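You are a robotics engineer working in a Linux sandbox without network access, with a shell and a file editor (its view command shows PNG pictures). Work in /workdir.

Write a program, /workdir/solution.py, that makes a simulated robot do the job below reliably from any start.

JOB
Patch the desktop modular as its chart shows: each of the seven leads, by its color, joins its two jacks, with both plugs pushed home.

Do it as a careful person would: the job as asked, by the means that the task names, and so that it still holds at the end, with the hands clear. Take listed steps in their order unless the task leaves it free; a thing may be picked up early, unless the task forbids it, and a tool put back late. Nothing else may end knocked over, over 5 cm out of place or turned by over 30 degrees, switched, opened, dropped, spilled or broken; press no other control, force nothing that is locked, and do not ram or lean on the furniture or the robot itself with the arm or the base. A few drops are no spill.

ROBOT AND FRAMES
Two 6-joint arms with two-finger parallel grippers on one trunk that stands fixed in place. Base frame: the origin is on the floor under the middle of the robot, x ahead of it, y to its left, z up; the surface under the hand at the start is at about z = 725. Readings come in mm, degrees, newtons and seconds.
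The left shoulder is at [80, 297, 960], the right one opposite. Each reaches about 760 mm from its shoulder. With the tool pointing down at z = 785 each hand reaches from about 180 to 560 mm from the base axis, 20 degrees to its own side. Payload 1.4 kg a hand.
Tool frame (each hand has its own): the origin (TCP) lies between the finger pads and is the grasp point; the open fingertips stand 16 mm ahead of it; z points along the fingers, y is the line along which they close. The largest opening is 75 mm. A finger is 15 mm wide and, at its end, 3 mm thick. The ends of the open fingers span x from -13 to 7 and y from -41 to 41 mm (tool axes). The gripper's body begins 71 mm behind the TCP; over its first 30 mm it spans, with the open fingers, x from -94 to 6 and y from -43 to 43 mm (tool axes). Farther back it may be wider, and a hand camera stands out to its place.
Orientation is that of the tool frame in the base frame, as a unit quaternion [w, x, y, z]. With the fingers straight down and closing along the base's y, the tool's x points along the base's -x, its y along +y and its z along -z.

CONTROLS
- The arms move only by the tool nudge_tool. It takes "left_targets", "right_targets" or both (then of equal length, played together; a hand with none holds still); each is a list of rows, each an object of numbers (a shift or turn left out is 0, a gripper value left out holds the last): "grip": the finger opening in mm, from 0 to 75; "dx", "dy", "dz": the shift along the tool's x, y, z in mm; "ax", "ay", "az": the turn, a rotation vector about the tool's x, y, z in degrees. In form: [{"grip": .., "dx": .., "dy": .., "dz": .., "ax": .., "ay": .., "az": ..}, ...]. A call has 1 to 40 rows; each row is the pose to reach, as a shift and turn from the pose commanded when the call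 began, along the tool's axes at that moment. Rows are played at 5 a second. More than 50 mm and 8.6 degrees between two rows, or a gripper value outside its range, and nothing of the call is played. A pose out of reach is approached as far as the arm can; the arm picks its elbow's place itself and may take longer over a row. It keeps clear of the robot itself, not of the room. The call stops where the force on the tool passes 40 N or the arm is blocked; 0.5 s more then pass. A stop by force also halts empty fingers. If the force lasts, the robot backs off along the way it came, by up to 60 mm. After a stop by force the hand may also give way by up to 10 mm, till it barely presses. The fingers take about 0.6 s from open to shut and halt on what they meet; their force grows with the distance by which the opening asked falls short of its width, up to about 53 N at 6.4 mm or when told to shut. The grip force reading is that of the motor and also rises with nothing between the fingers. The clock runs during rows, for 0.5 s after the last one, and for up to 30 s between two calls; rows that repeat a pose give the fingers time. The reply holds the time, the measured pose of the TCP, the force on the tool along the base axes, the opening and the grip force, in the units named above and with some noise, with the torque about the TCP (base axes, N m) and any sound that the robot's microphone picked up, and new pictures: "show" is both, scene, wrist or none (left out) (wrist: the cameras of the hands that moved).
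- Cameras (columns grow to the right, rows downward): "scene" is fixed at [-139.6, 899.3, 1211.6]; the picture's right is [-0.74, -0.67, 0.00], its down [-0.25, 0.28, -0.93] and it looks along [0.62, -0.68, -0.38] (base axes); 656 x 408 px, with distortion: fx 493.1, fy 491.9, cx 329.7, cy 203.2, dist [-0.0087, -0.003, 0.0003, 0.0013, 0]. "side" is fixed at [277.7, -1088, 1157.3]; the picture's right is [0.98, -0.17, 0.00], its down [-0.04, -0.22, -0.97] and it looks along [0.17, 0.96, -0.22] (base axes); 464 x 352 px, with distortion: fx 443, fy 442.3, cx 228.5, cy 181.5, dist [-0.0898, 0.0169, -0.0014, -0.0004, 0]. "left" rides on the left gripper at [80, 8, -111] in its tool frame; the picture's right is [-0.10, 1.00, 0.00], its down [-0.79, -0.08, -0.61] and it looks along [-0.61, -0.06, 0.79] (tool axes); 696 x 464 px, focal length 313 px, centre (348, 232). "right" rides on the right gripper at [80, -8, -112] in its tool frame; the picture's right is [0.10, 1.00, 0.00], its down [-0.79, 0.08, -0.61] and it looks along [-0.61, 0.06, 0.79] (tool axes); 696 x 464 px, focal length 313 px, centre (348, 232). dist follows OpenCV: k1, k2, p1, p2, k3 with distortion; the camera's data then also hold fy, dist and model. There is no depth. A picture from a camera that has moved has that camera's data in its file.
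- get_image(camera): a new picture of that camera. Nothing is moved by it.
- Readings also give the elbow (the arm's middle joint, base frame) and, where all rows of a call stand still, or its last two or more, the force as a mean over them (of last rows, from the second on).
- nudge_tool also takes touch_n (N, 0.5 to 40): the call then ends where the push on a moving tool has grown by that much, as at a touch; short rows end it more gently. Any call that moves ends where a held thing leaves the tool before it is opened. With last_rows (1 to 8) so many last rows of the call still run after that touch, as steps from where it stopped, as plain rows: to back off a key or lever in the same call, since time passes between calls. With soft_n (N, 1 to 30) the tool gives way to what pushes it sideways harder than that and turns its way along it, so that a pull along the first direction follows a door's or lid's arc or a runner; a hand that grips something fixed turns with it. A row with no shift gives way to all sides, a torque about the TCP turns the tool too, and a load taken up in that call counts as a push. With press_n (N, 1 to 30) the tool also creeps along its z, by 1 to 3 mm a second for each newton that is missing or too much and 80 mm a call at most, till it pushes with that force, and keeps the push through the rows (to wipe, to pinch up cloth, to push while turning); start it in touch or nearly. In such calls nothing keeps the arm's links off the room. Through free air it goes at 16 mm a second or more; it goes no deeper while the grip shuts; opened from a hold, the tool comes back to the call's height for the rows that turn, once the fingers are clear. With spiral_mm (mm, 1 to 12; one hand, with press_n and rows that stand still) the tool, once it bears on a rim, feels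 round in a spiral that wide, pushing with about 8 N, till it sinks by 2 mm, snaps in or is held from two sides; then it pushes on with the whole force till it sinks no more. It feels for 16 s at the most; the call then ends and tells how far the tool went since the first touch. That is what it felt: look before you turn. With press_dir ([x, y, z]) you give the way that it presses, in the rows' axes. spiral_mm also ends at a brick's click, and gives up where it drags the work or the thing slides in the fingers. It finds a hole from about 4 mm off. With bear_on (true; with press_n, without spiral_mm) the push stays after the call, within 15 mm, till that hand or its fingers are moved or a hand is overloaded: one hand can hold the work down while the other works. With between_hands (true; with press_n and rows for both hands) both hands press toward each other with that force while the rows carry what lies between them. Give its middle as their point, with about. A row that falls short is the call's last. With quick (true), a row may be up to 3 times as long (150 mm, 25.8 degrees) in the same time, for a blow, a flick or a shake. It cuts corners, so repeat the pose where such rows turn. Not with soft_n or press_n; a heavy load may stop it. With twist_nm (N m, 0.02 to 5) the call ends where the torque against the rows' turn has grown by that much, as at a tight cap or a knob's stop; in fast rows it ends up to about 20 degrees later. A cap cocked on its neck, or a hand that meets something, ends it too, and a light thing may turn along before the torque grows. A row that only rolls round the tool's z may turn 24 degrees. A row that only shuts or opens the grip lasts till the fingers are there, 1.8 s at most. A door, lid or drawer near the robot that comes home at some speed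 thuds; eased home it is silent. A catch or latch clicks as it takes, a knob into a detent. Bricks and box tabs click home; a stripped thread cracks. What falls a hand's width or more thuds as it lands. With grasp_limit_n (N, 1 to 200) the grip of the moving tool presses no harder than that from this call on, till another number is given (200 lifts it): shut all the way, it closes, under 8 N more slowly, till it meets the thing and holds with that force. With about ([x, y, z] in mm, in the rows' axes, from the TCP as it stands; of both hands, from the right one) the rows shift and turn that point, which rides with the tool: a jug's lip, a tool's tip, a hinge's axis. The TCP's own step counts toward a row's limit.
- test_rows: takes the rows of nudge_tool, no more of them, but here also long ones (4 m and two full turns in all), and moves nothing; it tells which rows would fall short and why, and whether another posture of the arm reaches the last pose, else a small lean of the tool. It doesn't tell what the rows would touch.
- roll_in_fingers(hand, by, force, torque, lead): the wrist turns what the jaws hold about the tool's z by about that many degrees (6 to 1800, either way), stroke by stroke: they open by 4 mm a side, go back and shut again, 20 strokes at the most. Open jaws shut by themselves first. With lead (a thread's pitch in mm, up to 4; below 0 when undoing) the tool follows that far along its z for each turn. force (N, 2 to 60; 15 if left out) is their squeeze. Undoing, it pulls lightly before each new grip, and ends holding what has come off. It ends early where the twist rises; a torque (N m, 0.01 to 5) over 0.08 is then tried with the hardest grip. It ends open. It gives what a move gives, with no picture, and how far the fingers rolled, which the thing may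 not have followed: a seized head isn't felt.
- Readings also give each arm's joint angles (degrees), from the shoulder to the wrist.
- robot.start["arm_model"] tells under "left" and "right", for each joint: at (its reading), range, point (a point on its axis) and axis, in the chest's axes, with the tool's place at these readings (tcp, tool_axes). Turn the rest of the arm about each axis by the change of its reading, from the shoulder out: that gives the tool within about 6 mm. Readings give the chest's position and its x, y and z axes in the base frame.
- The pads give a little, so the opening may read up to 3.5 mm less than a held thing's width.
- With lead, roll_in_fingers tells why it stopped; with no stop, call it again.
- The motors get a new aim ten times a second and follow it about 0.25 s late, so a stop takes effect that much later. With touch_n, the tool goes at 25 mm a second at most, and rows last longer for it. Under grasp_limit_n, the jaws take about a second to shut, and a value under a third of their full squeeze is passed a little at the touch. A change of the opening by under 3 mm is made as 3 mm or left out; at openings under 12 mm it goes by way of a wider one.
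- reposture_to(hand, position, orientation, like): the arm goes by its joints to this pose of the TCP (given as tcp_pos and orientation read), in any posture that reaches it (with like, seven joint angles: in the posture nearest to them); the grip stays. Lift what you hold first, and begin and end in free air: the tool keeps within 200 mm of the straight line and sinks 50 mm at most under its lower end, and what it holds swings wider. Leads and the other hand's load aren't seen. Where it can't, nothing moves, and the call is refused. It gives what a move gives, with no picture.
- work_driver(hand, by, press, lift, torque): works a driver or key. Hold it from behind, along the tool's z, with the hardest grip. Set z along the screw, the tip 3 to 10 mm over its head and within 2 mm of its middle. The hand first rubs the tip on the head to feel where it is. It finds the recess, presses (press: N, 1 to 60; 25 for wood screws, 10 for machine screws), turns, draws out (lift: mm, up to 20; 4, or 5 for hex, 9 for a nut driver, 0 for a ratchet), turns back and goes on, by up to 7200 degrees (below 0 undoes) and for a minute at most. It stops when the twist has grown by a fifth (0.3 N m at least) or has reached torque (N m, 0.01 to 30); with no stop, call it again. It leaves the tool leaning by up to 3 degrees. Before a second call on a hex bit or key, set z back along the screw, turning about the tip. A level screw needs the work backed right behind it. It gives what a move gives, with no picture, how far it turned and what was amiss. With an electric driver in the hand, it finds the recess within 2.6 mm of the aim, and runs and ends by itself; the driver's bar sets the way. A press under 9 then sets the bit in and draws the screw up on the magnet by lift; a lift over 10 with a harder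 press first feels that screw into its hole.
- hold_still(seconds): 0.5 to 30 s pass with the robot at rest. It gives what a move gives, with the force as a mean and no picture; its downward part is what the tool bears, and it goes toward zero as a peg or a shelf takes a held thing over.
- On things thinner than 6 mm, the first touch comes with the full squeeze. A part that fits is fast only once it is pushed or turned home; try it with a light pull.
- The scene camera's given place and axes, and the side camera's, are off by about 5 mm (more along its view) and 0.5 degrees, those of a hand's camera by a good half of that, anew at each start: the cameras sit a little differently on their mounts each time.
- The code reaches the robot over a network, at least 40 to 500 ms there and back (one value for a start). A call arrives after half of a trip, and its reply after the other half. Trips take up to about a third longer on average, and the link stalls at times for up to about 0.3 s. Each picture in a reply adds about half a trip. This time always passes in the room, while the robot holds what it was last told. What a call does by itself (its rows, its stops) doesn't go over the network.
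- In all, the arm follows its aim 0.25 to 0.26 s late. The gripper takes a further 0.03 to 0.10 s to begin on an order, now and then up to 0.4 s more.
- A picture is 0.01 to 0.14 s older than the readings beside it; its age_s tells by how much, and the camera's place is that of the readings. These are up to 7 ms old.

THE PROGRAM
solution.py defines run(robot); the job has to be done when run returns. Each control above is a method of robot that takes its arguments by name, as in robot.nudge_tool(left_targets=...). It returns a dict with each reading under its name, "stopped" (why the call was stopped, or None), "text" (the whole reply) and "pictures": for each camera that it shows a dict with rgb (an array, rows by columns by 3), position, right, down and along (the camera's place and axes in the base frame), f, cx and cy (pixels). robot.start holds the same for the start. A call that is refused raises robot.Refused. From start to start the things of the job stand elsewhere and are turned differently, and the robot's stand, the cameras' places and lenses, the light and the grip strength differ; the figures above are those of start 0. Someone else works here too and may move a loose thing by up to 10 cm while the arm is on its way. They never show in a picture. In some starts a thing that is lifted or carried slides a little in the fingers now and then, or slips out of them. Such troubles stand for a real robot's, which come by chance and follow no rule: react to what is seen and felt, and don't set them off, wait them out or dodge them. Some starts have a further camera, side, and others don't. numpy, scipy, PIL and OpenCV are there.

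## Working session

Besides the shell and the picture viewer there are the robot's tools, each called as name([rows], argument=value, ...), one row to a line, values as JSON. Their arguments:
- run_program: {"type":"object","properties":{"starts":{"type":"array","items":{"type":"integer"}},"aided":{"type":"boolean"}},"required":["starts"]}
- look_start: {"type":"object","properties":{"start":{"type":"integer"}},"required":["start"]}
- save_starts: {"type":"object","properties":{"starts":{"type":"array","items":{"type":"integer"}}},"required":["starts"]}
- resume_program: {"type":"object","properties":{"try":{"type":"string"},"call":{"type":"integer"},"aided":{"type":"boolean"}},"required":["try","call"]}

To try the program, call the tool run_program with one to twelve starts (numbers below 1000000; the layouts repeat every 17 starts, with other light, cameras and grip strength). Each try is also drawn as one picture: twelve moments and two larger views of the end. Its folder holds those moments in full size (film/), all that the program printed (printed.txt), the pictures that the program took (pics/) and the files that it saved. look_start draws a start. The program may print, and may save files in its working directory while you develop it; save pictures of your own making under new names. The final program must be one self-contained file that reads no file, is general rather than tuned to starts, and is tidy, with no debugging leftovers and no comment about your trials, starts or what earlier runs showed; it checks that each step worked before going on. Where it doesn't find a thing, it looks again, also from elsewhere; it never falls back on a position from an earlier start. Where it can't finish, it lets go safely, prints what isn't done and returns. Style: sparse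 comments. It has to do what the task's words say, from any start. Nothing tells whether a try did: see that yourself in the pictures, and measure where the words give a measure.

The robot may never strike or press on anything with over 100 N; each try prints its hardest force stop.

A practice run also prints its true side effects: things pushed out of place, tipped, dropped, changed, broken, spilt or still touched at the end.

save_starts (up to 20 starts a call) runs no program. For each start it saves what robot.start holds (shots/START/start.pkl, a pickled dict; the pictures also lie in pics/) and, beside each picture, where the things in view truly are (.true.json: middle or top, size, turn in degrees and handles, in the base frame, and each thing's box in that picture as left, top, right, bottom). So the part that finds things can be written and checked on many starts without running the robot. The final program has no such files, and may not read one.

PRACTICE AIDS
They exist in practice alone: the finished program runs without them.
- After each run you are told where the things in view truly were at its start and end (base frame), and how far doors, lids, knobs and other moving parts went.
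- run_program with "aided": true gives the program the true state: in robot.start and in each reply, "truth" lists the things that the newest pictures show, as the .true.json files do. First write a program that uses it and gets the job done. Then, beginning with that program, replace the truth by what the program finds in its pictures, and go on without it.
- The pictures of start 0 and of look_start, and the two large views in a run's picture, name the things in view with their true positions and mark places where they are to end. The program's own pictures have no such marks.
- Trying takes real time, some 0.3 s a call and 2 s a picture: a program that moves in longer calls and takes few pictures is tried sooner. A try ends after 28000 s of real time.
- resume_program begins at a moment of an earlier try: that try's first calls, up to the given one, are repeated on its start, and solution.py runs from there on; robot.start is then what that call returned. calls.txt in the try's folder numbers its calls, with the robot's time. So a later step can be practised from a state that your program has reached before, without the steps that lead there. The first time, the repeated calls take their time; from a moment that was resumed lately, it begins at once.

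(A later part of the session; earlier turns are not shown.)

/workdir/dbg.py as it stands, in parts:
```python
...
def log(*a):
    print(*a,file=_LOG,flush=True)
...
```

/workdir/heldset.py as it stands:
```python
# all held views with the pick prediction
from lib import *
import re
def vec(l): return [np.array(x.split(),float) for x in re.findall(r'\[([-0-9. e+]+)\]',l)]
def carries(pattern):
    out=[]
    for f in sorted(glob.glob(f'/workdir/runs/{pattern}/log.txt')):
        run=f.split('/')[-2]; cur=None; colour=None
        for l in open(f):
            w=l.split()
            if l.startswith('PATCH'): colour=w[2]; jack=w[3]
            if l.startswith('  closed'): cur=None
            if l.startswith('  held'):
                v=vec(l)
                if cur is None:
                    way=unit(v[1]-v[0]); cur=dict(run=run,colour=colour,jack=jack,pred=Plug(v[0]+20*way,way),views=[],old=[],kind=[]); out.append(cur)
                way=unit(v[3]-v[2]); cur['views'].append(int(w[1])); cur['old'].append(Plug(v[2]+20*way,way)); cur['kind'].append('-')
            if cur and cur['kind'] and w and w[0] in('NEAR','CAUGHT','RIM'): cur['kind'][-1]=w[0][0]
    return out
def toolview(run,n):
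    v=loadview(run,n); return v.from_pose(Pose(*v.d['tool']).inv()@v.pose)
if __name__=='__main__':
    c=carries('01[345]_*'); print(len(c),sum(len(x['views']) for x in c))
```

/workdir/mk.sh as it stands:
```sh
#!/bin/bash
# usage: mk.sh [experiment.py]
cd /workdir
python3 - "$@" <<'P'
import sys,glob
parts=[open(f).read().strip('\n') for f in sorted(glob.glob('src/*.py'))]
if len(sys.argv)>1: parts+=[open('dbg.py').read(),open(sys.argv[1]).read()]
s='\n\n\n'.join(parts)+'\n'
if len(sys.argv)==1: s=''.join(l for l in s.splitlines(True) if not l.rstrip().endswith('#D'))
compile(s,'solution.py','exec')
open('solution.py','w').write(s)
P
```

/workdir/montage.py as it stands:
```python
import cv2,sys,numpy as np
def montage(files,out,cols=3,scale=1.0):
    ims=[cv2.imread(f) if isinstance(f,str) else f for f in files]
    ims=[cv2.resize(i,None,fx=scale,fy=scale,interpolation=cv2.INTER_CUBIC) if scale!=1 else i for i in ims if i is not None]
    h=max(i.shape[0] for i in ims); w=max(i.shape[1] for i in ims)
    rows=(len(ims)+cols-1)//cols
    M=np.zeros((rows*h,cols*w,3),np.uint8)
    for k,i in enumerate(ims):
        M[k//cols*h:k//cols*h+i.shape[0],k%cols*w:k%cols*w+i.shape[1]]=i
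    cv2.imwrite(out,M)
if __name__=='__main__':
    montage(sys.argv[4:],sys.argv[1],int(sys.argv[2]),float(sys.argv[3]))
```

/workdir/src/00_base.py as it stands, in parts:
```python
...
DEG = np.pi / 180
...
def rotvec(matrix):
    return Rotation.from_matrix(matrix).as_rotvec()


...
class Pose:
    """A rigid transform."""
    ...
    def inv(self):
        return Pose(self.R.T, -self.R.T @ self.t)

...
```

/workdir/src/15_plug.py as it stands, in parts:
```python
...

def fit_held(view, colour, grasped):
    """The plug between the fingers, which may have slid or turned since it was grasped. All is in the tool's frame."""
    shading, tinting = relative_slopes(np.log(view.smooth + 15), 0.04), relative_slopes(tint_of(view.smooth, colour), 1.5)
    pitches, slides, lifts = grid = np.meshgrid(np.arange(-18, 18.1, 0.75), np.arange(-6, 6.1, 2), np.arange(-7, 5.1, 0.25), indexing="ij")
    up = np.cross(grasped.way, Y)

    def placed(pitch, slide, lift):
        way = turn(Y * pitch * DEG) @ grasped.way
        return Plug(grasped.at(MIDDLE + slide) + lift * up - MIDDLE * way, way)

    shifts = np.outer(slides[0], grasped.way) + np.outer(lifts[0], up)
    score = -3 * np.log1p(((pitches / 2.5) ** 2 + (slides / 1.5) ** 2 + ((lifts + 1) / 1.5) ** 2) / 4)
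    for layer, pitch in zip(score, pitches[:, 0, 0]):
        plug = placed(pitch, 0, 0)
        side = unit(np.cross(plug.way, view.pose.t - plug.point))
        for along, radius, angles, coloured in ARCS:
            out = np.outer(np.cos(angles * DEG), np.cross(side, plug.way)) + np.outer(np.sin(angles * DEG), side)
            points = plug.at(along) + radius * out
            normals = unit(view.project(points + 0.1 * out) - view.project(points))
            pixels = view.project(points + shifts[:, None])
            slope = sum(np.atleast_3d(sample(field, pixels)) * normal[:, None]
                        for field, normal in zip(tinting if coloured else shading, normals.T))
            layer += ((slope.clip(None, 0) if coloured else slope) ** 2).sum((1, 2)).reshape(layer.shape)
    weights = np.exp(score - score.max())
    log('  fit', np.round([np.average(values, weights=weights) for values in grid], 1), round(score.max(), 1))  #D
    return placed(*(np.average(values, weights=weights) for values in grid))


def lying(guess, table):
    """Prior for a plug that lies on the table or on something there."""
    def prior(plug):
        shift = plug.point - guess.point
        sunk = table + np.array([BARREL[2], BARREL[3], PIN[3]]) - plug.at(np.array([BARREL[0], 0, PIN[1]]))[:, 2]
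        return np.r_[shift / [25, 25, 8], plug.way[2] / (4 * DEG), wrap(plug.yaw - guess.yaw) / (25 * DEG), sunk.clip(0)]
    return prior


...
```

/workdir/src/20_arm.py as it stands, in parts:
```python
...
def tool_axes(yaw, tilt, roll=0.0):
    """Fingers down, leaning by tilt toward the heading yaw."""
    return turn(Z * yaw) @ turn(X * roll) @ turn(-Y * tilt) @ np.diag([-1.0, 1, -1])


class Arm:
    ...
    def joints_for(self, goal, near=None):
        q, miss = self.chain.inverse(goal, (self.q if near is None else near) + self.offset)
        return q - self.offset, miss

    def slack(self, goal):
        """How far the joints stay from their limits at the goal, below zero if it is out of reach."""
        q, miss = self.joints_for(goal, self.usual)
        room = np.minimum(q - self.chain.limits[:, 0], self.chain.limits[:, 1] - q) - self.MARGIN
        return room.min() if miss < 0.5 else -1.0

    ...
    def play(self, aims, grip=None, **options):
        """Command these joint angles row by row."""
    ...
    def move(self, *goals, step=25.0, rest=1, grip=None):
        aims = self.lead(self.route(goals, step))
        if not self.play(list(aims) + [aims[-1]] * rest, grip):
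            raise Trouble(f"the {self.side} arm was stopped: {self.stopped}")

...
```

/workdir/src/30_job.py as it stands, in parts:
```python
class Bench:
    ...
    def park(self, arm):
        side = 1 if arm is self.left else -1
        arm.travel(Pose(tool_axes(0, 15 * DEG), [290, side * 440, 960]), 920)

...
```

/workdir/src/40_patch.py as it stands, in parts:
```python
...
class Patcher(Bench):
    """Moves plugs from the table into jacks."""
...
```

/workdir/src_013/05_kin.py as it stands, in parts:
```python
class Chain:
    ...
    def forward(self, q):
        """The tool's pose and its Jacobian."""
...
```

```bash
cd /workdir && cat lib.py sv.py; python3 sm.py 015 | cut -c1-260
```

```text
import glob,pickle,time,sys,json
for f in sorted(glob.glob('/workdir/src/*.py')): exec(compile(open(f).read(),f,'exec'))
np.set_printoptions(precision=2,suppress=True,linewidth=200)
from montage import montage
def mkview(d):
    v=View(dict(rgb=d['rgb'],f=d['f'],cx=348,cy=232,right=X,down=Y,along=Z,position=[0,0,0]),np.array(d.get('gains',[1.,1,1]))/d.get('gains',[1.])[0]); v.pose=Pose(*d['pose']); v.d=d
    return v
def loadview(run,n): return mkview(pickle.load(open(f'/workdir/runs/{run}/view{n:03d}.pkl','rb')))
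def bgr(v): return np.clip(v.rgb[...,::-1],0,255).astype(np.uint8).copy()
def draw(im,v,p,col=(0,255,255),k=1,off=(0,0)):
    pts=v.project(p.outline(v.pose.t)[0])
    for q in pts: cv2.circle(im,tuple(np.round(((q-off+.5)*k-.5)*16).astype(int)),8,col,-1,cv2.LINE_AA,4)
def log(*a): print(*a)
# sv.py cols scale [x0 y0 w h] run:n ...  -> v/a.png
from lib import *
a=sys.argv[1:]; cols,k=int(a[0]),float(a[1]); a=a[2:]; box=None
if ':' not in a[0]: box=list(map(int,a[:4])); a=a[4:]
ims=[]
for spec in a:
    run,ns=spec.split(':')
    for n in ns.split(','):
        im=bgr(loadview(run.replace('_','_start'),int(n)))
        if box: im=im[box[1]:box[1]+box[3],box[0]:box[0]+box[2]]
        im=cv2.resize(im,None,fx=k,fy=k,interpolation=cv2.INTER_CUBIC); cv2.putText(im,f'{run}:{n}',(4,14),0,.5,(0,255,0)); ims.append(im)
while len(ims)%cols: ims.append(ims[0]*0)
cv2.imwrite('v/a.png',np.vstack([np.hstack(ims[i:i+cols]) for i in range(0,len(ims),cols)]))
== 015_start101
245 red j0 l (-132,390,-39 1°): h35 w12.5 in p c17 g13.2 R p g5.2 R S10 g0.7
1161 yellow j1 l (-99,-314,-38 -77°): h119 w12.5 in p c17 g13.2 R STOP(force) p g8.8 R S10 g0.2
REVIEW {2: [1.3, 1.6]} of 14
12 plain
== 015_start108
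88 orange j14 l (-97,145,-33 -2°): h18 w12.5 srch in p srch c18 g12.0 R S12 g0.8
304 red j0 l (-70,365,-35 -3°): h32 w12.5 x x in p c18 g12.6 R S12 g1.7
440 red j11 l (-63,404,-35 39°): h43 w12.5 x srch x x x srch in p c17 g15.4 R S17 g0.8
650 green j12 l (-86,219,-39 -3°): h58 w12.2 x x in p c18 g13.5 R S12 g1.4
788 green j2 l (-78,257,-38 51°): h69 w12.5 x x x in p c18 g12.8 R S20 g0.5
972 blue j3 l (-77,292,-39 -3°): h82 w12.5 x x x x x x in p c17 g13.5 R S17 g0.5
1224 blue j15 l (-74,331,-35 64°): h101 w12.2 srch srch x srch in p c19 g13.2 R S12 g0.5
1615 white j6 l (-123,-273,-36 -1°): h128 w12.5 in p srch c19 g11.8 R S10 g0.8
1724 white j17 r (-128,-314,-35 -55°): h135 w12.5 NOPANEL in p c16 g13.6 R S12 g0.5
REVIEW {0: [1.8]} of 14
5 plain
== 015_start111
398 red j11 l (-112,446,-36 53°): h44 w12.2 in p c15 g13.0 R p g10.5 R S17 g0.7
738 blue j3 l (-102,330,-39 0°): h68 w12.5 srch in p c18 g13.2 R S10 g0.5
922 purple j5 r (-84,-193,-39 1°): h82 w12.2 srch srch in p c18 g12.5 R S12 g-0.2
1092 white j6 r (-81,-268,-37 1°): h96 w12.2 srch srch in p srch c15 g15.4 R S10 g0.3
1180 white j17 r (-76,-307,-39 -51°): h103 w12.5 NOPANEL in p NOPANEL c18 g11.6 R S12 g0.1
1273 yellow j13 r (-75,-342,-39 1°) r-12: RELAY h112 w12.2
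1311 yellow j13 l (-172,15,-47 37°) r-12: !! the yellow plug is not where it was seen
Traceback (most recent call last):
File "solution.py", line 1472, in run
File "solution.py", line 1423, in work
File "solution.py", line 1344, in patch
File "solution.py", line 963, in find_plugs
File "solution.py", line 951, in look_for
File "solution.py", line 925, in look_down
File "solution.py", line 700, in travel
File "solution.py", line 694, in move
File "solution.py", line 1462, in play
File "solution.py", line 669, in play
1325 yellow j13 l (-173,14,-45 37°) r-12: !! the yellow plug is not where it was seen
7 plain
== 015_start112
178 orange j14 l (-88,231,-38 -2°): h29 w12.5 x x in p c19 g13.0 R S12 g0.7
298 red j0 l (-101,416,-38 -2°): h40 w12.3 in p c10 p c15 g13.8 R S25 g1.0
412 red j11 l (-102,458,-32 53°): h48 w12.3 srch in p c16 g14.5 R S22 g0.8
509 green j12 l (-89,268,-42 0°): h55 w12.3 srch in p c19 g13.0 R S10 g0.7
584 green j2 l (-96,307,-34 57°): h62 w12.5 in p c8 p c14 g13.5 R p g10.1 R S12 g0.7
732 blue j3 l (-96,343,-39 0°): h71 w12.3 in p c17 g14.3 R STOP(force) p g11.5 R S17 g1.7
863 blue j15 l (-105,377,-33 70°): h79 w12.5 srch in p c18 g13.6 R S10 g0.6
1026 purple j16 l (-69,-191,-32 -30°): h93 w12.5 srch srch in p srch c18 g13.2 R S12 g0.7
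1188 white j17 r (-67,-264,-43 -45°): h107 h108 h109 h110 !! the white plug is not where it was seen
1236 white j17 r (-92,-244,-42 134°): RELAY h114 h115 w12.5 ['heard: thud']
1281 white j17 l (-127,-279,-43 -64°): !! the white plug is not where it was seen
1300 white j17 l (-129,-281,-28 -64°): h119 STOP(force) w12.5 srch srch x srch in p srch c28 srch in p c21 srch in p c22 in p c21 in p srch c19 srch in p c24 !! the white plug did not go into its jack
1481 white j17 l (-129,-282,-26 -64°): h136 w12.5 srch srch x srch srch x srch srch x srch srch in p srch c10 srch in p srch c19 srch in p srch c20 srch in p c20 !! the white plug did not go into its jack
1793 yellow j1 l (-71,-336,-39 -62°): h161 w12.5 srch in p c13 g?165 g?166 g?167 g?168 !! the yellow plug has come out of its jack
1875 yellow j1 l (-43,138,-44 24°): h171 w12.5 srch x x x x x x x !! the yellow plug did not go into its jack
2064 yellow j1 l (-35,150,-45 21°): h188 w12.5 srch srch in p c15 g23.4 R p g?193 g?194 g?195 g?196 !! the yellow plug has come out of its jack
2160 yellow j1 l (-38,154,-44 30°): h198 w12.3 srch srch x srch srch in p srch c11 p srch c17 srch x srch srch x srch srch x srch srch x srch srch x srch !! the yellow plug did not go into its jack
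2450 white j17 l (-101,-268,-30 -55°): h223 w12.5 srch srch x x in p c18 g12.3 R S12 g2.3 R p g0.9
REVIEW {3: [1.7, 2.0]} of 14 g1.9 R STOP(force) p g1.3
REVIEW {} of 14
5 plain
== 015_start114
151 orange j9 l (-67,203,-38 53°): h26 w12.5 in p c16 g12.5 R p g7.2 R S12 g0.9
498 green j2 l (-66,275,-37 52°): h55 w12.5 in p c17 g12.6 R STOP(force) p g9.6 R S12 g0.3
840 purple j16 l (-91,-248,-38 -46°): h84 w12.5 srch x srch srch in p c18 g12.2 R S10 g0.9
947 white j6 r (-98,-278,-35 5°): h93 w12.5 srch srch in p srch c15 srch x srch in p srch c35 srch in p srch c24 in p srch c19 in p srch c21 in p srch c25 !! the white plug did not go into its jack
1147 white j6 r (-83,-291,-38 -31°): h118 STOP(force) w12.2 srch srch x srch srch x srch srch in p srch c7 p srch c15 g?127 g10.8 R S10 g?129
1393 yellow j13 l (-97,-354,-38 4°) r-12: h138 w12.2 in p c17 g14.1 R STOP(force) p g12.5 R S10 g0.6
1509 yellow j1 l (-114,-320,-42 -71°): h146 w12.5 x in p c17 g13.1 R STOP(force) p g9.8 R S10 g2.0 R STOP(force) p g0.3
REVIEW {3: [1.2, 1.9]} of 14
8 plain
== 015_start115
89 orange j14 l (-59,187,-35 -2°): h19 w12.2 in p c17 g12.8 R S12 g1.9 R p g0.9
222 orange j9 l (-58,230,-32 62°): h27 w12.6 in p c15 g14.5 R p g12.7 R p g9.9 R S15 g1.0
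398 red j0 l (-38,410,-33 -2°): h36 w12.2 in p c17 g13.4 R STOP(force) p g10.1 R S12 g0.7
917 blue j15 l (-48,369,-30 69°): h74 w12.2 srch !! the blue plug has turned in the fingers
972 blue j15 l (-44,362,-35 79°): h77 w12.6 x x x in p c17 g12.3 R S17 g0.6
1146 purple j5 l (-106,-165,-37 0°): h90 w12.2 srch srch x srch srch x srch x srch srch in p srch c15 g12.4 R S15 g0.4
1398 white j6 r (-107,-239,-37 0°): h110 w12.2 srch srch in p srch c15 srch x srch srch x srch srch x srch srch x srch srch x srch srch x srch !! the white plug did not go into its jack
1612 white j6 r (-91,-242,-37 -25°): h127 w12.6 srch srch in p srch c18 g?131 g12.8 R S10 g?133 g0.5
1781 yellow j13 l (-116,-313,-36 0°) r-12: h143 w12.2 srch srch in p srch c20 g14.0 R S20 g0.9
1894 yellow j1 l (-124,-321,-36 -71°): h150 w11.9 in p c17 g12.2 R STOP(force) p g10.3 R S15 g1.3
REVIEW {} of 14
6 plain
== 015_start116
353 red j11 l (-83,448,-36 48°): h41 w12.6 in p c15 g14.5 R STOP(force) p g11.2 R STOP(force) S25 g1.0
566 green j2 l (-88,299,-37 56°): h56 w12.2 in p c7 p c8 p c10 in p c16 g13.4 R STOP(force) p g11.9 R STOP(force) p g10.3 R S15 g1.2
873 blue j15 l (-92,370,-34 69°): h76 w12.6 srch in p srch c16 g13.2 R S12 g0.3
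1039 purple j16 l (-74,-196,-43 -31°): h90 w12.2 srch srch x srch srch x srch srch x srch srch x srch srch x srch srch x srch srch x srch !! the purple plug did not go into its jack
1266 purple j16 l (-65,-199,-47 -40°): h107 w12.6 srch srch in p srch c18 g14.0 R S12 g0.6
1364 white j6 r (-81,-232,-35 -3°): h114 w12.2 srch srch in p srch c16 g13.0 R S10 g0.7
1442 white j17 r (-76,-274,-38 -45°): h121 w12.6 NOPANEL x in p c17 g12.2 R S7 g1.1
1536 yellow j13 l (-81,-307,-35 -3°) r-12: h130 w12.2 srch srch in p srch c11 p c13 g?135 g?136 g?137 g?138 R p g?139 g?140 g?141 g?142 R p g?143 g?144 g?145 g?146 !! the yellow plug has come out of its jack
1741 yellow j13 l (-35,-7,-48 10°) r-12: h149 w12.6 srch srch in p c18 g13.9 R STOP(force) p g11.7 R S10 g1.0
1870 yellow j1 l (-86,-325,-37 -69°): h157 w12.6 in p c16 g13.9 R p g10.2 R S12 g1.7
REVIEW {1: [1.7]} of 14
6 plain
== 015_start117
770 purple j5 l (-54,-169,-43 2°): h79 h80 w12.2 in p c17 g13.3 R S10 g0.7
856 purple j16 l (-71,-167,-34 -57°): h87 w12.5 srch srch in p srch c17 in p c15 !! the purple plug has turned in the fingers STOP(left)
948 purple j16 l (-23,-152,-34 0°): h94 w12.5 srch in p c17 g12.3 R S12 g0.4
1036 white j6 r (-64,-238,-35 2°): h101 w12.2 in p srch c20 g13.8 R S10 g0.9
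1195 yellow j13 l (-62,-314,-34 2°) r-12: h115 w12.5 srch x in p srch c13 g12.8 R S10 g0.6
REVIEW {14: [2.1, 2.2]} of 14 g2.5 STOP(force) !! the left arm was stopped: stopped in row 13 (left hand): the f g2.3 STOP(force) R!0.0 g2.4 STOP(force) R!0.0 g2.3 STOP(force) R!0.0 g2.4 STOP(force) R!0.0 g2.4 !! a orange plug does not go home g2.3 STOP(force)
REVIEW {} of 13
10 plain
```

```bash
cd /workdir && python3 sv.py 2 1 018_115:17,20,34,35
```

```text
(no output)
```

View /workdir/v/a.png

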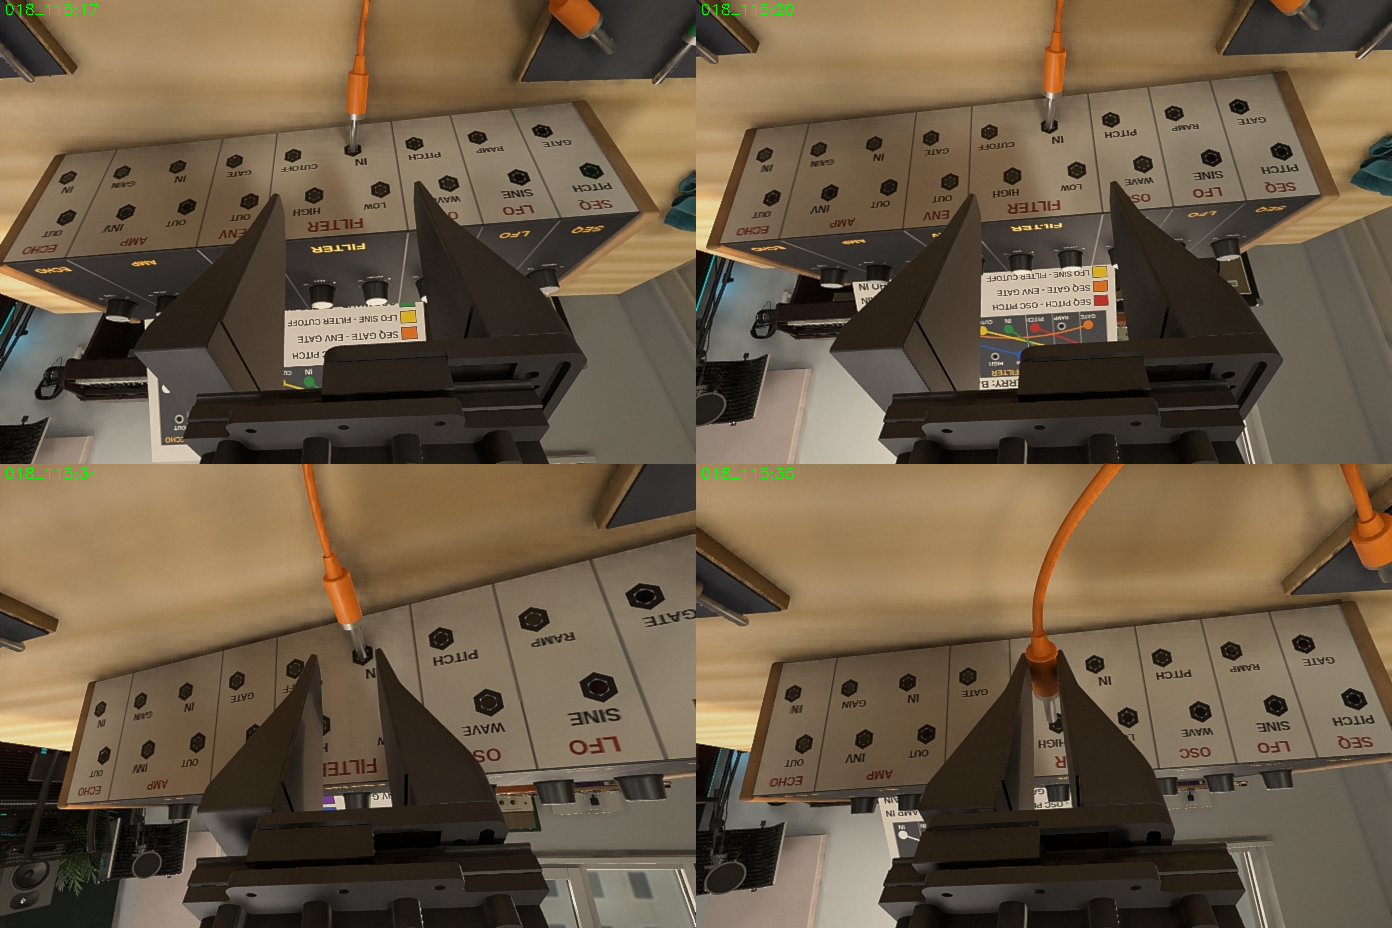

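```bash
cd /workdir && cat > t30.py <<'E'
from heldset import *
import inspect
src=open('src/15_plug.py').read()
src=src[src.index('def fit_held'):src.index('def lying')]
src=src.replace('np.arange(-18, 18.1, 0.75), np.arange(-6, 6.1, 2), np.arange(-7, 5.1, 0.25)','np.arange(-36, 24.1, 0.75), np.arange(-8, 8.1, 2), np.arange(-8, 8.1, 0.25)')
src=src.replace("    weights = np.exp(","    raw=score+3 * np.log1p(((pitches / 2.5) ** 2 + (slides / 1.5) ** 2 + ((lifts + 1) / 1.5) ** 2) / 4)\n    print(np.round(raw.max((1,2))[::4],0)); i=np.unravel_index(raw.argmax(),raw.shape); print([g[i] for g in grid],raw.max())\n    weights = np.exp(")
exec(src)
c=carries('018_start115')[-1]
for n in c['views'][:4]: fit_held(toolview(c['run'],n),'orange',c['pred'])
E
python3 t30.py
```

```text
Traceback (most recent call last):
  File "/workdir/t30.py", line 8, in <module>
    c=carries('018_start115')[-1]
      ~~~~~~~^^^^^^^^^^^^^^^^
  File "/workdir/heldset.py", line 16, in carries
    way=unit(v[1]-v[0]); cur=dict(run=run,colour=colour,jack=jack,pred=Plug(v[0]+20*way,way),views=[],old=[],kind=[]); out.append(cur)
                                                             ^^^^
UnboundLocalError: cannot access local variable 'jack' where it is not associated with a value
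```

```bash
cd /workdir && sed -i 's/cur=None; colour=None/cur=None; colour="orange"; jack=None/' heldset.py && python3 t30.py
```

```text
[12. 13. 15. 15. 16. 17. 19. 18. 17. 17. 13. 13. 12. 12. 12. 12. 12. 13. 12. 14. 14.]
[np.float64(-18.75), np.float64(0.0), np.float64(-2.0)] 19.62495162611764
  fit [-7.9 -1.  -1.2] 11.5
[12. 12. 14. 13. 17. 17. 19. 19. 18. 19. 15. 14. 15. 15. 15. 15. 15. 15. 15. 15. 16.]
[np.float64(-17.25), np.float64(0.0), np.float64(-1.75)] 19.458529914532136
  fit [-4.9 -1.1 -1. ] 13.2
[12. 12. 13. 14. 16. 17. 19. 20. 19. 20. 14. 14. 15. 15. 15. 15. 14. 14. 14. 15. 16.]
[np.float64(-16.5), np.float64(0.0), np.float64(-2.0)] 19.99558359465034
  fit [-6.5 -1.9 -1.3] 13.9
[13. 13. 14. 14. 17. 17. 19. 20. 18. 20. 14. 14. 15. 15. 15. 15. 15. 15. 15. 15. 16.]
[np.float64(-16.5), np.float64(0.0), np.float64(-2.0)] 20.24674688096098
  fit [-6.1 -1.4 -1. ] 13.8
```

```bash
cd /workdir && sed -n '/PATCH 1273/,$p' runs/015_start111/log.txt | grep -v -E "creep|lay" | cut -c1-220 | head -60; tail -5 runs/015_start111/joints.txt
```

```text
PATCH 1273 yellow 13 right [ -75.21 -342.12  -38.61] 1 [-57, -59, -5, -5] roll -12
 place [285.88 100.   731.18] [-219.55  -14.09  -48.  ] 1.502617314897261
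   cand 112 yellow [ -72.77 -378.59  -37.18] 1 b1.0 c1.0 p0.9 f1.0 r0.9 t0.9 1.0 True
   cand 112 yellow [-100.94 -380.73  -37.73] 180 b1.0 c0.7 p0.2 f0.0 r1.0 t0.6 -1.0 True
   cand 112 yellow [ -75.8  -341.82  -36.91] 1 b1.0 c1.0 p1.0 f1.0 r0.9 t0.8 1.0 True
   cand 112 yellow [-106.13 -343.76  -37.31] -180 b1.0 c0.2 p0.3 f0.0 r1.0 t0.4 -1.0 True
   cand 112 yellow [ -75.82 -341.83  -36.9 ] 1 b1.0 c1.0 p1.0 f1.0 r0.9 t0.8 1.0 True
   cand 112 yellow [-106.36 -343.82  -37.35] -180 b1.0 c0.5 p0.2 f0.0 r1.0 t0.3 -1.0 True
 hover 112 yellow [ -75.82 -341.83  -36.9 ] yaw 0.6 pitch 0.3 moved [-0.6   0.33  1.71] ease 25.71202917756873
  above [-0.84  0.45 -6.1 ] [ 0.  -0.5 -3.7]
  down [ 5.19  1.52 -0.52] [0.7 0.2 2.8]
  closed 12.2 [ 4.2   1.44 -0.96] [-0.1 -0.3  2.9]
   cand 113 yellow [-162.36 -259.07  -39.41] -57 b1.0 c0.8 p0.1 f0.8 r0.8 t0.6 1.0 True
   cand 113 yellow [-180.64 -234.92  -40.1 ] 124 b1.0 c0.2 p0.4 f0.0 r0.9 t0.8 -1.0 True
   cand 113 yellow [-172.15   14.67  -47.36] 37 b1.0 c0.4 p0.7 f1.0 r0.6 t0.8 0.86 True
   cand 113 yellow [-196.23   -5.4   -47.42] -144 b1.0 c0.0 p0.4 f0.0 r0.8 t0.1 -0.85 True
PATCH 1311 yellow 13 left [-172.15   14.67  -47.36] 37 [20, 20, -5, -5] roll -12
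TROUBLE the yellow plug is not where it was seen
   cand 115 yellow [-163.83 -262.25  -41.75] -56 b1.0 c0.8 p0.0 f1.0 r0.6 t0.2 1.0 True
   cand 115 yellow [-181.59 -240.16  -44.24] 123 b1.0 c0.0 p0.6 f0.0 r1.0 t0.9 -1.0 True
   cand 115 yellow [-173.02   14.47  -45.45] 37 b0.8 c0.9 p0.6 f0.8 r0.2 t1.0 0.73 True
   cand 115 yellow [-197.55   -4.73  -43.3 ] -143 b0.8 c0.0 p0.6 f0.2 r0.4 t0.2 -0.73 True
PATCH 1325 yellow 13 left [-173.02   14.47  -45.45] 37 [20, 20, -5, -5] roll -12
TROUBLE the yellow plug is not where it was seen
   cand 117 yellow [-171.94   13.68  -47.66] 36 b1.0 c0.7 p0.7 f1.0 r0.4 t1.0 0.4 True
   cand 117 yellow [-195.54   -6.03  -48.07] -142 b1.0 c0.0 p0.5 f0.2 r0.6 t0.0 -0.41 True
Traceback (most recent call last):
  File "solution.py", line 1472, in run
    try: J.work()
         ~~~~~~^^
  File "solution.py", line 1423, in work
    self.patch(colour, jacks)
    ~~~~~~~~~~^^^^^^^^^^^^^^^
  File "solution.py", line 1344, in patch
    plugs = self.find_plugs(colour)
  File "solution.py", line 963, in find_plugs
    self.look_for([colour], [place], shift)
    ~~~~~~~~~~~~~^^^^^^^^^^^^^^^^^^^^^^^^^^
  File "solution.py", line 951, in look_for
    view = self.look_down(place, shift)
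  File "solution.py", line 925, in look_down
    self.use(arm).travel(goal, rest=3, grip=GRIP_OPEN)
    ~~~~~~~~~~~~~~~~~~~~^^^^^^^^^^^^^^^^^^^^^^^^^^^^^^
  File "solution.py", line 700, in travel
    self.move(*stops, goal, step=35, **options)
    ~~~~~~~~~^^^^^^^^^^^^^^^^^^^^^^^^^^^^^^^^^^
  File "solution.py", line 694, in move
    self.note(self.robot.nudge_tool(**{self.side + "_targets": targets}, **options))
              ~~~~~~~~~~~~~~~~~~~~~^^^^^^^^^^^^^^^^^^^^^^^^^^^^^^^^^^^^^^^^^^^^^^^^
Refused: row 7 steps farther than a row can; nothing moved

relax left 117 17.178 -14.503 120.264 53.713 113.652 34.781 50.164 25.104 126.323 30.604 129.187 84.361 17.178 -14.503 120.264 53.713 113.652 34.781 -11.881 10.277 58.757 85.995 97.336 1.353
set_grip left 117 -11.881 10.277 58.757 85.995 97.336 1.353 17.178 -14.503 120.264 53.713 113.652 34.781 17.178 -14.503 120.264 53.713 113.652 34.781 -11.904 10.344 58.718 86.695 96.919 0.842
recover left 117 -11.904 10.344 58.718 86.695 96.919 0.842 17.178 -14.503 120.264 53.713 113.652 34.781 -12.926 7.31 59.563 88.771 96.456 -0.076 -11.985 10.605 58.451 86.806 96.898 0.772
move left 117 -11.985 10.605 58.451 86.806 96.898 0.772 -12.926 7.31 59.563 88.771 96.456 -0.076 34.689 15.157 111.245 53.456 91.392 29.581 21.927 8.559 103.876 62.933 95.223 20.221
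move left 118 21.896 8.419 104.03 62.639 95.228 20.424 34.689 15.157 111.245 53.456 91.392 29.581 -32.022 -2.463 110.492 63.021 81.046 -33.552 -41.669 4.09 90.657 71.829 79.427 -37.758
```

```bash
cd /workdir && tail -22 runs/015_start111/joints.txt | awk '{printf "%s %s %s |",$1,$2,$3; for(i=16;i<=27;i++) printf " %.0f%s",$i,(i==21?" |":""); print ""}'; tail -30 runs/015_start111/calls.txt | cut -c1-220
```

```text
creep right 113 | 15 21 144 -19 99 9 | 15 22 145 -20 98 9
creep right 113 | 15 24 146 -22 99 10 | 15 22 146 -21 98 9
set_grip right 113 | 15 24 146 -22 99 10 | 15 22 146 -22 98 9
move right 113 | 15 13 144 -12 98 9 | 15 14 145 -13 98 9
move right 113 | 72 46 96 27 123 65 | 72 37 91 40 123 65
creep right 113 | 72 47 97 26 124 66 | 72 37 91 40 123 65
relax right 113 | 72 37 91 40 123 65 | 73 34 79 54 123 65
set_grip right 113 | 72 37 91 40 123 65 | 73 34 79 56 123 65
move right 113 | 73 35 66 70 123 65 | 73 38 40 87 123 65
move right 113 | -31 -3 110 61 82 -33 | 73 38 39 88 123 64
move left 113 | 43 9 116 53 92 38 | 22 -6 127 56 92 17
move left 114 | 50 25 127 30 129 84 | 28 -8 138 31 125 53
relax left 115 | 28 -8 138 31 125 54 | -2 -21 128 38 112 24
set_grip left 115 | 28 -8 138 31 125 54 | -2 -21 128 38 112 23
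recover left 115 | -3 -26 129 42 111 22 | -31 -13 100 52 94 -0
move left 115 | 35 15 109 53 91 29 | 14 2 100 73 91 7
move left 116 | 50 25 126 31 129 84 | 17 -14 120 54 113 34
relax left 117 | 17 -15 120 54 114 35 | -12 10 59 86 97 1
set_grip left 117 | 17 -15 120 54 114 35 | -12 10 59 87 97 1
recover left 117 | -13 7 60 89 96 -0 | -12 11 58 87 97 1
move left 117 | 35 15 111 53 91 30 | 22 9 104 63 95 20
move left 118 | -32 -2 110 63 81 -34 | -42 4 91 72 79 -38
800 1290.2 s nudge_tool
801 1291.3 s nudge_tool
802 1292.6 s nudge_tool
803 1293.7 s nudge_tool
804 1294.9 s nudge_tool
805 1296.5 s nudge_tool
806 1298.0 s nudge_tool
807 1301.7 s nudge_tool
808 1302.7 s nudge_tool
809 1304.0 s nudge_tool
810 1305.6 s nudge_tool
811 1307.6 s nudge_tool
812 1308.6 s nudge_tool
813 1310.8 s nudge_tool
814 1311.1 s get_image
815 1314.9 s nudge_tool
816 1315.2 s get_image
817 1317.4 s nudge_tool
818 1318.8 s nudge_tool
819 1320.5 s nudge_tool
820 1324.8 s nudge_tool
821 1325.0 s get_image
822 1328.7 s nudge_tool
823 1328.9 s get_image
824 1331.2 s nudge_tool
825 1332.6 s nudge_tool
826 1333.6 s nudge_tool
827 1336.2 s nudge_tool
828 1336.4 s get_image
829 1339.7 s nudge_tool
```

```bash
cd /workdir && grep -n "right 113" runs/015_start111/joints.txt | head -12 | cut -c1-60; sed -n 796,812p runs/015_start111/calls.txt; ls runs/015_start111 | grep -v view; head -c 1500 runs/015_start111/printed.txt; grep -n "lay " runs/015_start111/log.txt | tail -5
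```

```text
684:move right 113 14.661 11.681 143.347 -6.7 98.624 9.212 1
685:creep right 113 14.838 19.546 145.712 -17.931 98.382 9.2
686:creep right 113 14.823 20.481 144.952 -18.676 97.941 8.6
687:creep right 113 14.966 21.82 145.791 -21.073 98.141 8.56
688:creep right 113 14.82 21.838 145.653 -20.939 98.234 8.62
689:creep right 113 14.687 21.748 144.911 -20.245 98.106 8.6
690:set_grip right 113 14.83 22.475 145.893 -21.312 98.327 8
691:move right 113 14.772 22.47 146.022 -21.83 98.221 8.712 
692:move right 113 14.913 14.249 145.28 -13.236 98.224 8.699
693:creep right 113 72.26 37.288 91.349 39.721 122.689 64.75
694:relax right 113 72.281 37.284 91.378 39.815 122.85 64.91
695:set_grip right 113 72.698 34.264 79.255 53.967 122.725 6
796 1279.6 s get_image
797 1286.8 s nudge_tool
798 1287.1 s get_image
799 1289.0 s nudge_tool
800 1290.2 s nudge_tool
801 1291.3 s nudge_tool
802 1292.6 s nudge_tool
803 1293.7 s nudge_tool
804 1294.9 s nudge_tool
805 1296.5 s nudge_tool
806 1298.0 s nudge_tool
807 1301.7 s nudge_tool
808 1302.7 s nudge_tool
809 1304.0 s nudge_tool
810 1305.6 s nudge_tool
811 1307.6 s nudge_tool
812 1308.6 s nudge_tool
calls.txt
film
film.png
joints.txt
log.txt
pics
printed.txt
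solution.py
crash
791: relay right 35.0 22 0.0 26.812985452812608
803:   lay 20 [  4.52   0.49 -87.18] [-0.1 -5.1  0. ]
```

```bash
cd /workdir && cat > e17.py <<'E'
def run(robot):
    J=Patcher(robot); out=[]
    J.park(J.left)
    arm=J.right
    def test(arm,goal):
        step=arm.chain.forward(arm.aim)[0].inv()@goal
        row=dict(zip(("dx", "dy", "dz", "ax", "ay", "az"), np.r_[step.t, rotvec(step.R) / DEG].tolist()))
        return robot.test_rows(**{arm.side+'_targets':[row]})
    arm.move(Pose(tool_axes(0,35*DEG),[330,-150,860]),step=35)
    first=True
    for x in (240,280,320,360,420):
      for y in (0,40,80,120,160):
        for z in (745,860):
          for yaw in (-45,0,45):
            g=Pose(tool_axes(yaw*DEG,35*DEG),[x,y,z]); q,miss=arm.joints_for(g,arm.usual)
            r=test(arm,g)
            if first: log(r); first=False
            log('T',x,y,z,yaw,np.round(q/DEG),round(miss,1),round(arm.slack(g)/DEG),r['text'].replace('\n',' | ')[:300])
    arm.move(Pose(tool_axes(0,35*DEG),[280,110,860]),step=35); log(arm.reply['text']); log({k:v for k,v in arm.reply.items() if k not in('text','pictures')}); log(arm.aim/DEG,arm.q/DEG)
    arm.move(Pose(tool_axes(0,35*DEG),[280,110,780]),step=35); log(arm.reply['text']); log(arm.aim/DEG,arm.q/DEG)
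    arm.play([arm.aim]*2); log(arm.reply['text']); log(arm.aim/DEG,arm.q/DEG)
E
./mk.sh e17.py
```

```text
(no output)
```

run_program(starts=[111])

```text
start 111: the program ran to its end; ended at 54 s after 157 calls; force stops 0; side effects: none; picture: runs/019_start111/film.png
truly, at the start (base frame, mm): red synth lead middle [284.0, 530.0, 740.0]; red synth plug middle [408.0, 550.0, 744.0], turned -89.0 degrees; red synth plug middle [408.0, 513.0, 744.0], turned -89.0 degrees; orange synth lead middle [288.0, 308.0, 740.0]; orange synth plug middle [412.0, 328.0, 744.0], turned -89.0 degrees; orange synth plug middle [413.0, 291.0, 744.0], turned -89.0 degrees; yellow synth lead middle [279.0, -253.0, 740.0]; yellow synth plug middle [403.0, -232.0, 744.0], turned -89.0 degrees; yellow synth plug middle [404.0, -269.0, 744.0], turned -89.0 degrees; green synth lead middle [287.0, 382.0, 740.0]; green synth plug middle [411.0, 402.0, 744.0], turned -89.0 degrees; green synth plug middle [411.0, 365.0, 744.0], turned -89.0 degrees; blue synth lead middle [286.0, 455.0, 740.0]; blue synth plug middle [409.0, 476.0, 744.0], turned -89.0 degrees; blue synth plug middle [410.0, 439.0, 744.0], turned -89.0 degrees; purple synth lead middle [276.0, -105.0, 740.0]
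truly, at the end (base frame, mm): red synth lead middle [284.0, 530.0, 740.0]; red synth plug middle [408.0, 550.0, 744.0], turned -89.0 degrees; red synth plug middle [408.0, 513.0, 744.0], turned -89.0 degrees; orange synth lead middle [288.0, 308.0, 740.0]; orange synth plug middle [412.0, 328.0, 744.0], turned -89.0 degrees; orange synth plug middle [413.0, 291.0, 744.0], turned -89.0 degrees; yellow synth lead middle [279.0, -253.0, 740.0]; yellow synth plug middle [403.0, -232.0, 744.0], turned -89.0 degrees; yellow synth plug middle [404.0, -269.0, 744.0], turned -89.0 degrees; green synth lead middle [287.0, 382.0, 740.0]; green synth plug middle [411.0, 402.0, 744.0], turned -89.0 degrees; green synth plug middle [411.0, 365.0, 744.0], turned -89.0 degrees; blue synth lead middle [286.0, 455.0, 740.0]; blue synth plug middle [409.0, 476.0, 744.0], turned -89.0 degrees; blue synth plug middle [410.0, 439.0, 744.0], turned -89.0 degrees; purple synth lead middle [276.0, -105.0, 740.0]
```

```bash
cd /workdir && head -3 runs/019_start111/log.txt | cut -c1-600; grep "^T" runs/019_start111/log.txt | sed 's/\. */ /g' | awk 'NR%1==0' | cut -c1-200 | grep -E "^T (240|280|320|360) (40|80|120|160) 745"; tail -62 runs/019_start111/log.txt | grep -v "^T" | cut -c1-400
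```

```text
{'stopped': None, 'text': "right hand would fall short: row 1 (row 1: the arm would meet the robot's body; short by 142.0 mm and 29.0 degrees; no clear posture reaches the last pose from here; it does with the tool turned by [3.0, 27.0, -12.0] degrees about the base axes)", 'right hand would fall short': "row 1 (row 1: the arm would meet the robot's body; short by 142.0 mm and 29.0 degrees; no clear posture reaches the last pose from here; it does with the tool turned by [3.0, 27.0, -12.0] degrees about the base axes)", 'pictures': {}}
T 240 0 745 -45 [ 68.  44. 103.  49. 122. 117.] 0.0 -2 right hand would fall short: row 1 (row 1: the arm would meet the robot's body; short by 142.0 mm and 29.0 degrees; no clear posture reaches the last pose from here; it does with the tool turned by [3.0, 27.0, -12.0] degrees about the base axes)
T 240 0 745 0 [ 68.  32. 127.   7. 122.  64.] 0.0 44 right hand would fall short: row 1 (row 1: the arm would meet the robot's body; short by 144.0 mm and 1.0 degrees; no clear posture reaches the last pose from here)
T 240 40 745 -45 [ 70 50 90 55 121 118 ] 4 4 -57 right hand would fall short: row 1 (row 1: the arm would meet the robot's body; short by 161 0 mm and 29 0 degrees; no clear posture reaches the last p
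T 240 40 745 0 [ 70 37 116 14 123 67 ] 0 0 48 right hand would fall short: row 1 (row 1: the arm would meet the robot's body; short by 164 0 mm and 1 0 degrees; no clear posture reaches the last pose 
T 240 40 745 45 [ 65 32 131 -16 101 17 ] 0 0 40 right hand would fall short: row 1 (row 1: the arm would meet the robot's body; short by 161 0 mm and 30 0 degrees; no clear posture reaches the last po
T 240 80 745 -45 [ 71 57 76 63 120 118 ] 9 5 -57 right hand would fall short: row 1 (row 1: the arm would meet the robot's body; short by 182 0 mm and 29 0 degrees; no clear posture reaches the last p
T 240 80 745 0 [ 72 43 104 21 123 69 ] 0 0 46 right hand would fall short: row 1 (row 1: the arm would meet the robot's body; short by 185 0 mm and 1 0 degrees; no clear posture reaches the last pose 
T 240 80 745 45 [ 68 36 121 -11 103 19 ] 0 0 50 right hand would fall short: row 1 (row 1: the arm would meet the robot's body; short by 182 0 mm and 30 0 degrees; no clear posture reaches the last po
T 240 120 745 -45 [ 72 67 57 72 120 118 ] 14 0 -57 right hand would fall short: row 1 (row 1: the arm would meet the robot's body; short by 206 0 mm and 30 0 degrees; no clear posture reaches the last
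T 240 120 745 0 [ 74 50 91 28 123 71 ] 0 0 44 right hand would fall short: row 1 (row 1: the arm would meet the robot's body; short by 209 0 mm and 1 0 degrees; no clear posture reaches the last pose 
T 240 120 745 45 [ 70 42 110 -5 104 21 ] 0 0 61 right hand would fall short: row 1 (row 1: the arm would meet the robot's body; short by 206 0 mm and 30 0 degrees; no clear posture reaches the last po
T 240 160 745 -45 [ 73 85 20 88 119 118 ] 22 4 -57 right hand would fall short: row 1 (row 1: the arm would meet the robot's body; short by 230 0 mm and 30 0 degrees; no clear posture reaches the last
T 240 160 745 0 [ 75 57 75 37 124 72 ] 0 0 43 right hand would fall short: row 1 (row 1: the arm would meet the robot's body; short by 233 0 mm and 1 0 degrees; no clear posture reaches the last pose 
T 240 160 745 45 [ 72 47 99 2 105 22 ] 0 0 66 right hand would fall short: row 1 (row 1: the arm would meet the robot's body; short by 230 0 mm and 30 0 degrees; no clear posture reaches the last pose
T 280 40 745 -45 [ 65 53 85 56 123 114 ] 0 0 1 right hand would fall short: row 1 (row 1: the arm would meet the robot's body; short by 144 0 mm and 27 0 degrees; no clear posture reaches the last pos
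T 280 40 745 0 [ 65 39 113 12 121 60 ] 0 0 52 right hand would fall short: row 1 (row 1: the arm would meet the robot's body; short by 149 0 mm and 1 0 degrees; no clear posture reaches the last pose 
T 280 40 745 45 [ 59 34 127 -15 98 12 ] 0 0 44 right hand would fall short: row 1 (row 1: the arm would meet the robot's body; short by 144 0 mm and 28 0 degrees; another posture of the arm reaches th
T 280 80 745 -45 [ 67 61 69 65 122 116 ] 0 0 -1 right hand would fall short: row 1 (row 1: the arm would meet the robot's body; short by 165 0 mm and 27 0 degrees; no clear posture reaches the last po
T 280 80 745 0 [ 67 45 101 19 122 63 ] 0 0 51 right hand would fall short: row 1 (row 1: the arm would meet the robot's body; short by 171 0 mm and 1 0 degrees; no clear posture reaches the last pose 
T 280 80 745 45 [ 62 39 117 -9 100 14 ] 0 0 54 right hand would fall short: row 1 (row 1: the arm would meet the robot's body; short by 165 0 mm and 28 0 degrees; another posture of the arm reaches th
T 280 120 745 -45 [ 69 72 47 77 122 118 ] 1 1 -57 right hand would fall short: row 1 (row 1: the arm would meet the robot's body; short by 191 0 mm and 29 0 degrees; no clear posture reaches the last 
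T 280 120 745 0 [ 69 51 88 27 122 65 ] 0 0 50 right hand would fall short: row 1 (row 1: the arm would meet the robot's body; short by 195 0 mm and 1 0 degrees; no clear posture reaches the last pose 
T 280 120 745 45 [ 65 44 106 -3 101 16 ] 0 0 65 right hand would fall short: row 1 (row 1: the arm would meet the robot's body; short by 189 0 mm and 28 0 degrees; another posture of the arm reaches t
T 280 160 745 -45 [ 70 85 20 88 121 118 ] 12 3 -57 right hand would fall short: row 1 (row 1: the arm would meet the robot's body; short by 214 0 mm and 29 0 degrees; no clear posture reaches the last
T 280 160 745 0 [ 71 59 72 36 123 67 ] 0 0 48 right hand would fall short: row 1 (row 1: the arm would meet the robot's body; short by 220 0 mm and 1 0 degrees; no clear posture reaches the last pose 
T 280 160 745 45 [ 67 50 94 3 102 18 ] 0 0 63 right hand would fall short: row 1 (row 1: the arm would meet the robot's body; short by 214 0 mm and 29 0 degrees; another posture of the arm reaches the
T 320 40 745 -45 [ 60 55 79 56 124 108 ] 0 0 7 every row is in reach
T 320 40 745 0 [ 59 42 108 11 120 54 ] 0 0 53 every row is in reach
T 320 40 745 45 [ 54 37 121 -12 95 7 ] 0 0 50 every row is in reach
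T 320 80 745 -45 [ 63 64 62 66 123 111 ] 0 0 4 every row is in reach
T 320 80 745 0 [ 62 47 97 18 120 57 ] 0 0 53 every row is in reach
T 320 80 745 45 [ 57 42 111 -7 97 10 ] 0 0 60 every row is in reach
T 320 120 745 -45 [ 65 78 34 81 123 114 ] 0 0 1 every row is in reach
T 320 120 745 0 [ 64 54 83 26 121 60 ] 0 0 52 every row is in reach
T 320 120 745 45 [ 60 47 101 -1 99 12 ] 0 0 66 every row is in reach
T 320 160 745 -45 [ 67 84 20 88 123 116 ] 23 7 -57 right hand would fall short: row 1 (row 1: joint 4 at its end (1 is at the shoulder); short by 27 0 mm and 4 0 degrees; no clear posture reaches the 
T 320 160 745 0 [ 66 62 67 36 122 62 ] 0 0 43 every row is in reach
T 320 160 745 45 [ 62 53 88 5 100 14 ] 0 0 60 every row is in reach
T 360 40 745 -45 [ 56 59 72 57 124 103 ] 0 0 12 every row is in reach
T 360 40 745 0 [ 55 45 102 11 118 49 ] 0 0 55 every row is in reach
T 360 40 745 45 [ 49 40 114 -9 92 3 ] 0 0 57 every row is in reach
T 360 80 745 -45 [ 59 69 52 68 124 106 ] 0 0 9 every row is in reach
T 360 80 745 0 [ 58 50 91 18 119 52 ] 0 0 54 every row is in reach
T 360 80 745 45 [ 53 45 104 -4 94 6 ] 0 0 67 every row is in reach
T 360 120 745 -45 [ 61 84 20 88 124 111 ] 14 7 -57 right hand would fall short: row 1 (row 1: joint 4 at its end (1 is at the shoulder); short by 6 0 mm and 1 0 degrees; no clear posture reaches the l
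T 360 120 745 0 [ 60 57 77 27 120 55 ] 0 0 53 every row is in reach
T 360 120 745 45 [56 50 94 2 96 9 ] 0 0 63 every row is in reach
T 360 160 745 -45 [ 63 85 20 80 123 108 ] 27 6 -57 right hand would fall short: row 1 (row 1: the arm can't take that pose from this posture; short by 41 0 mm and 6 0 degrees; no clear posture reaches
T 360 160 745 0 [ 62 66 59 37 121 57 ] 0 0 35 every row is in reach
T 360 160 745 45 [58 56 81 8 98 11 ] 0 0 57 every row is in reach
left_gripper_width: 74.9
left_gripper_force: 0.0
left_joint angles: [-31.8, -3.3, 0.0, 112.8, 59.3, 82.3, -31.0]
left_elbow: [63.9, 301.9, 1223.9]
right_tcp_pos: [277.0, 112.2, 858.6]
right_orientation: [0.297, -0.005, 0.955, 0.003]
right_contact_force: [-1.1, -5.6, -0.6]
right_moment: [0.0, 0.06, 0.05]
right_gripper_width: 74.9
right_gripper_force: 0.1
right_joint angles: [68.8, 37.9, 0.0, 83.5, 44.2, 121.7, 64.2]
right_elbow: [125.9, -129.9, 1168.0]
right joints allow a turn about the tool's z of: [50.0, -110.0]
chest position: [-0.1, -0.1, 960.0]
chest axes: [[1.0, 0.0, 0.0], [0.0, 1.0, 0.0], [0.0, 0.0, 1.0]]
{'stopped': None, 'clock': 51.8, 'left_tcp_pos': [285.9, 440.1, 953.8], 'left_orientation': [0.118, -0.001, 0.993, -0.006], 'left_contact_force': [0.3, 0.4, 0.9], 'left_moment': [0.03, 0.09, 0.05], 'left_gripper_width': 74.9, 'left_gripper_force': 0.0, 'left_joint angles': [-31.8, -3.3, 0.0, 112.8, 59.3, 82.3, -31.0], 'left_elbow': [63.9, 301.9, 1223.9], 'right_tcp_pos': [277.0, 112.2, 858.6], 'ri
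[ 68.94  39.13  82.37  45.46 123.08  65.12] [ 68.85  37.85  83.51  44.16 121.72  64.12]
clock: 52.8
left_tcp_pos: [285.9, 440.0, 953.8]
left_orientation: [0.118, -0.001, 0.993, -0.007]
left_contact_force: [-0.4, -0.8, 0.6]
left_moment: [0.03, 0.08, 0.06]
left_gripper_width: 74.9
left_gripper_force: 0.1
left_joint angles: [-31.8, -3.3, 0.0, 112.8, 59.3, 82.3, -31.0]
left_elbow: [63.9, 301.9, 1223.9]
right_tcp_pos: [276.7, 106.1, 835.5]
right_orientation: [0.294, -0.004, 0.956, -0.007]
right_contact_force: [-1.5, -0.5, 2.1]
right_moment: [-0.04, 0.03, 0.05]
right_gripper_width: 74.9
right_gripper_force: 0.1
right_joint angles: [68.7, 39.4, 0.0, 86.2, 41.2, 121.8, 64.4]
right_elbow: [128.2, -125.1, 1164.1]
right hand out of reach, approached as far as the arm can: row 1 (row 1: the arm would meet the robot's body; short by 8.0 mm and 0.0 degrees)
right joints allow a turn about the tool's z of: [50.0, -110.0]
chest position: [-0.1, -0.1, 960.0]
chest axes: [[1.0, 0.0, 0.0], [0.0, 1.0, 0.0], [0.0, 0.0, 1.0]]
[ 68.28  46.69  91.28  29.2  123.08  65.12] [ 68.64  39.45  86.2   41.13 121.83  64.37]
clock: 54.0
left_tcp_pos: [285.9, 440.0, 953.7]
left_orientation: [0.118, -0.001, 0.993, -0.007]
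left_contact_force: [0.4, 0.2, 0.8]
left_mean force: [-0.35, -0.31, 0.55]
left_moment: [0.03, 0.04, 0.03]
left_gripper_width: 74.9
left_gripper_force: 0.1
left_joint angles: [-31.8, -3.3, 0.0, 112.8, 59.3, 82.3, -31.0]
left_elbow: [63.9, 301.9, 1223.9]
right_tcp_pos: [277.4, 108.6, 834.7]
right_orientation: [0.296, -0.003, 0.955, -0.002]
right_contact_force: [-0.6, -0.3, 1.8]
right_mean force: [-0.08, -0.18, 1.81]
right_moment: [-0.05, 0.05, 0.04]
right_gripper_width: 74.9
right_gripper_force: 0.0
right_joint angles: [68.7, 39.5, 0.0, 86.4, 40.3, 121.8, 64.4]
right_elbow: [128.2, -125.1, 1164.1]
right joints allow a turn about the tool's z of: [50.0, -110.0]
chest position: [-0.1, -0.1, 960.0]
chest axes: [[1.0, 0.0, 0.0], [0.0, 1.0, 0.0], [0.0, 0.0, 1.0]]
[ 68.28  46.69  91.28  29.2  123.08  65.12] [ 68.68  39.53  86.35  40.24 121.84  64.34]
```

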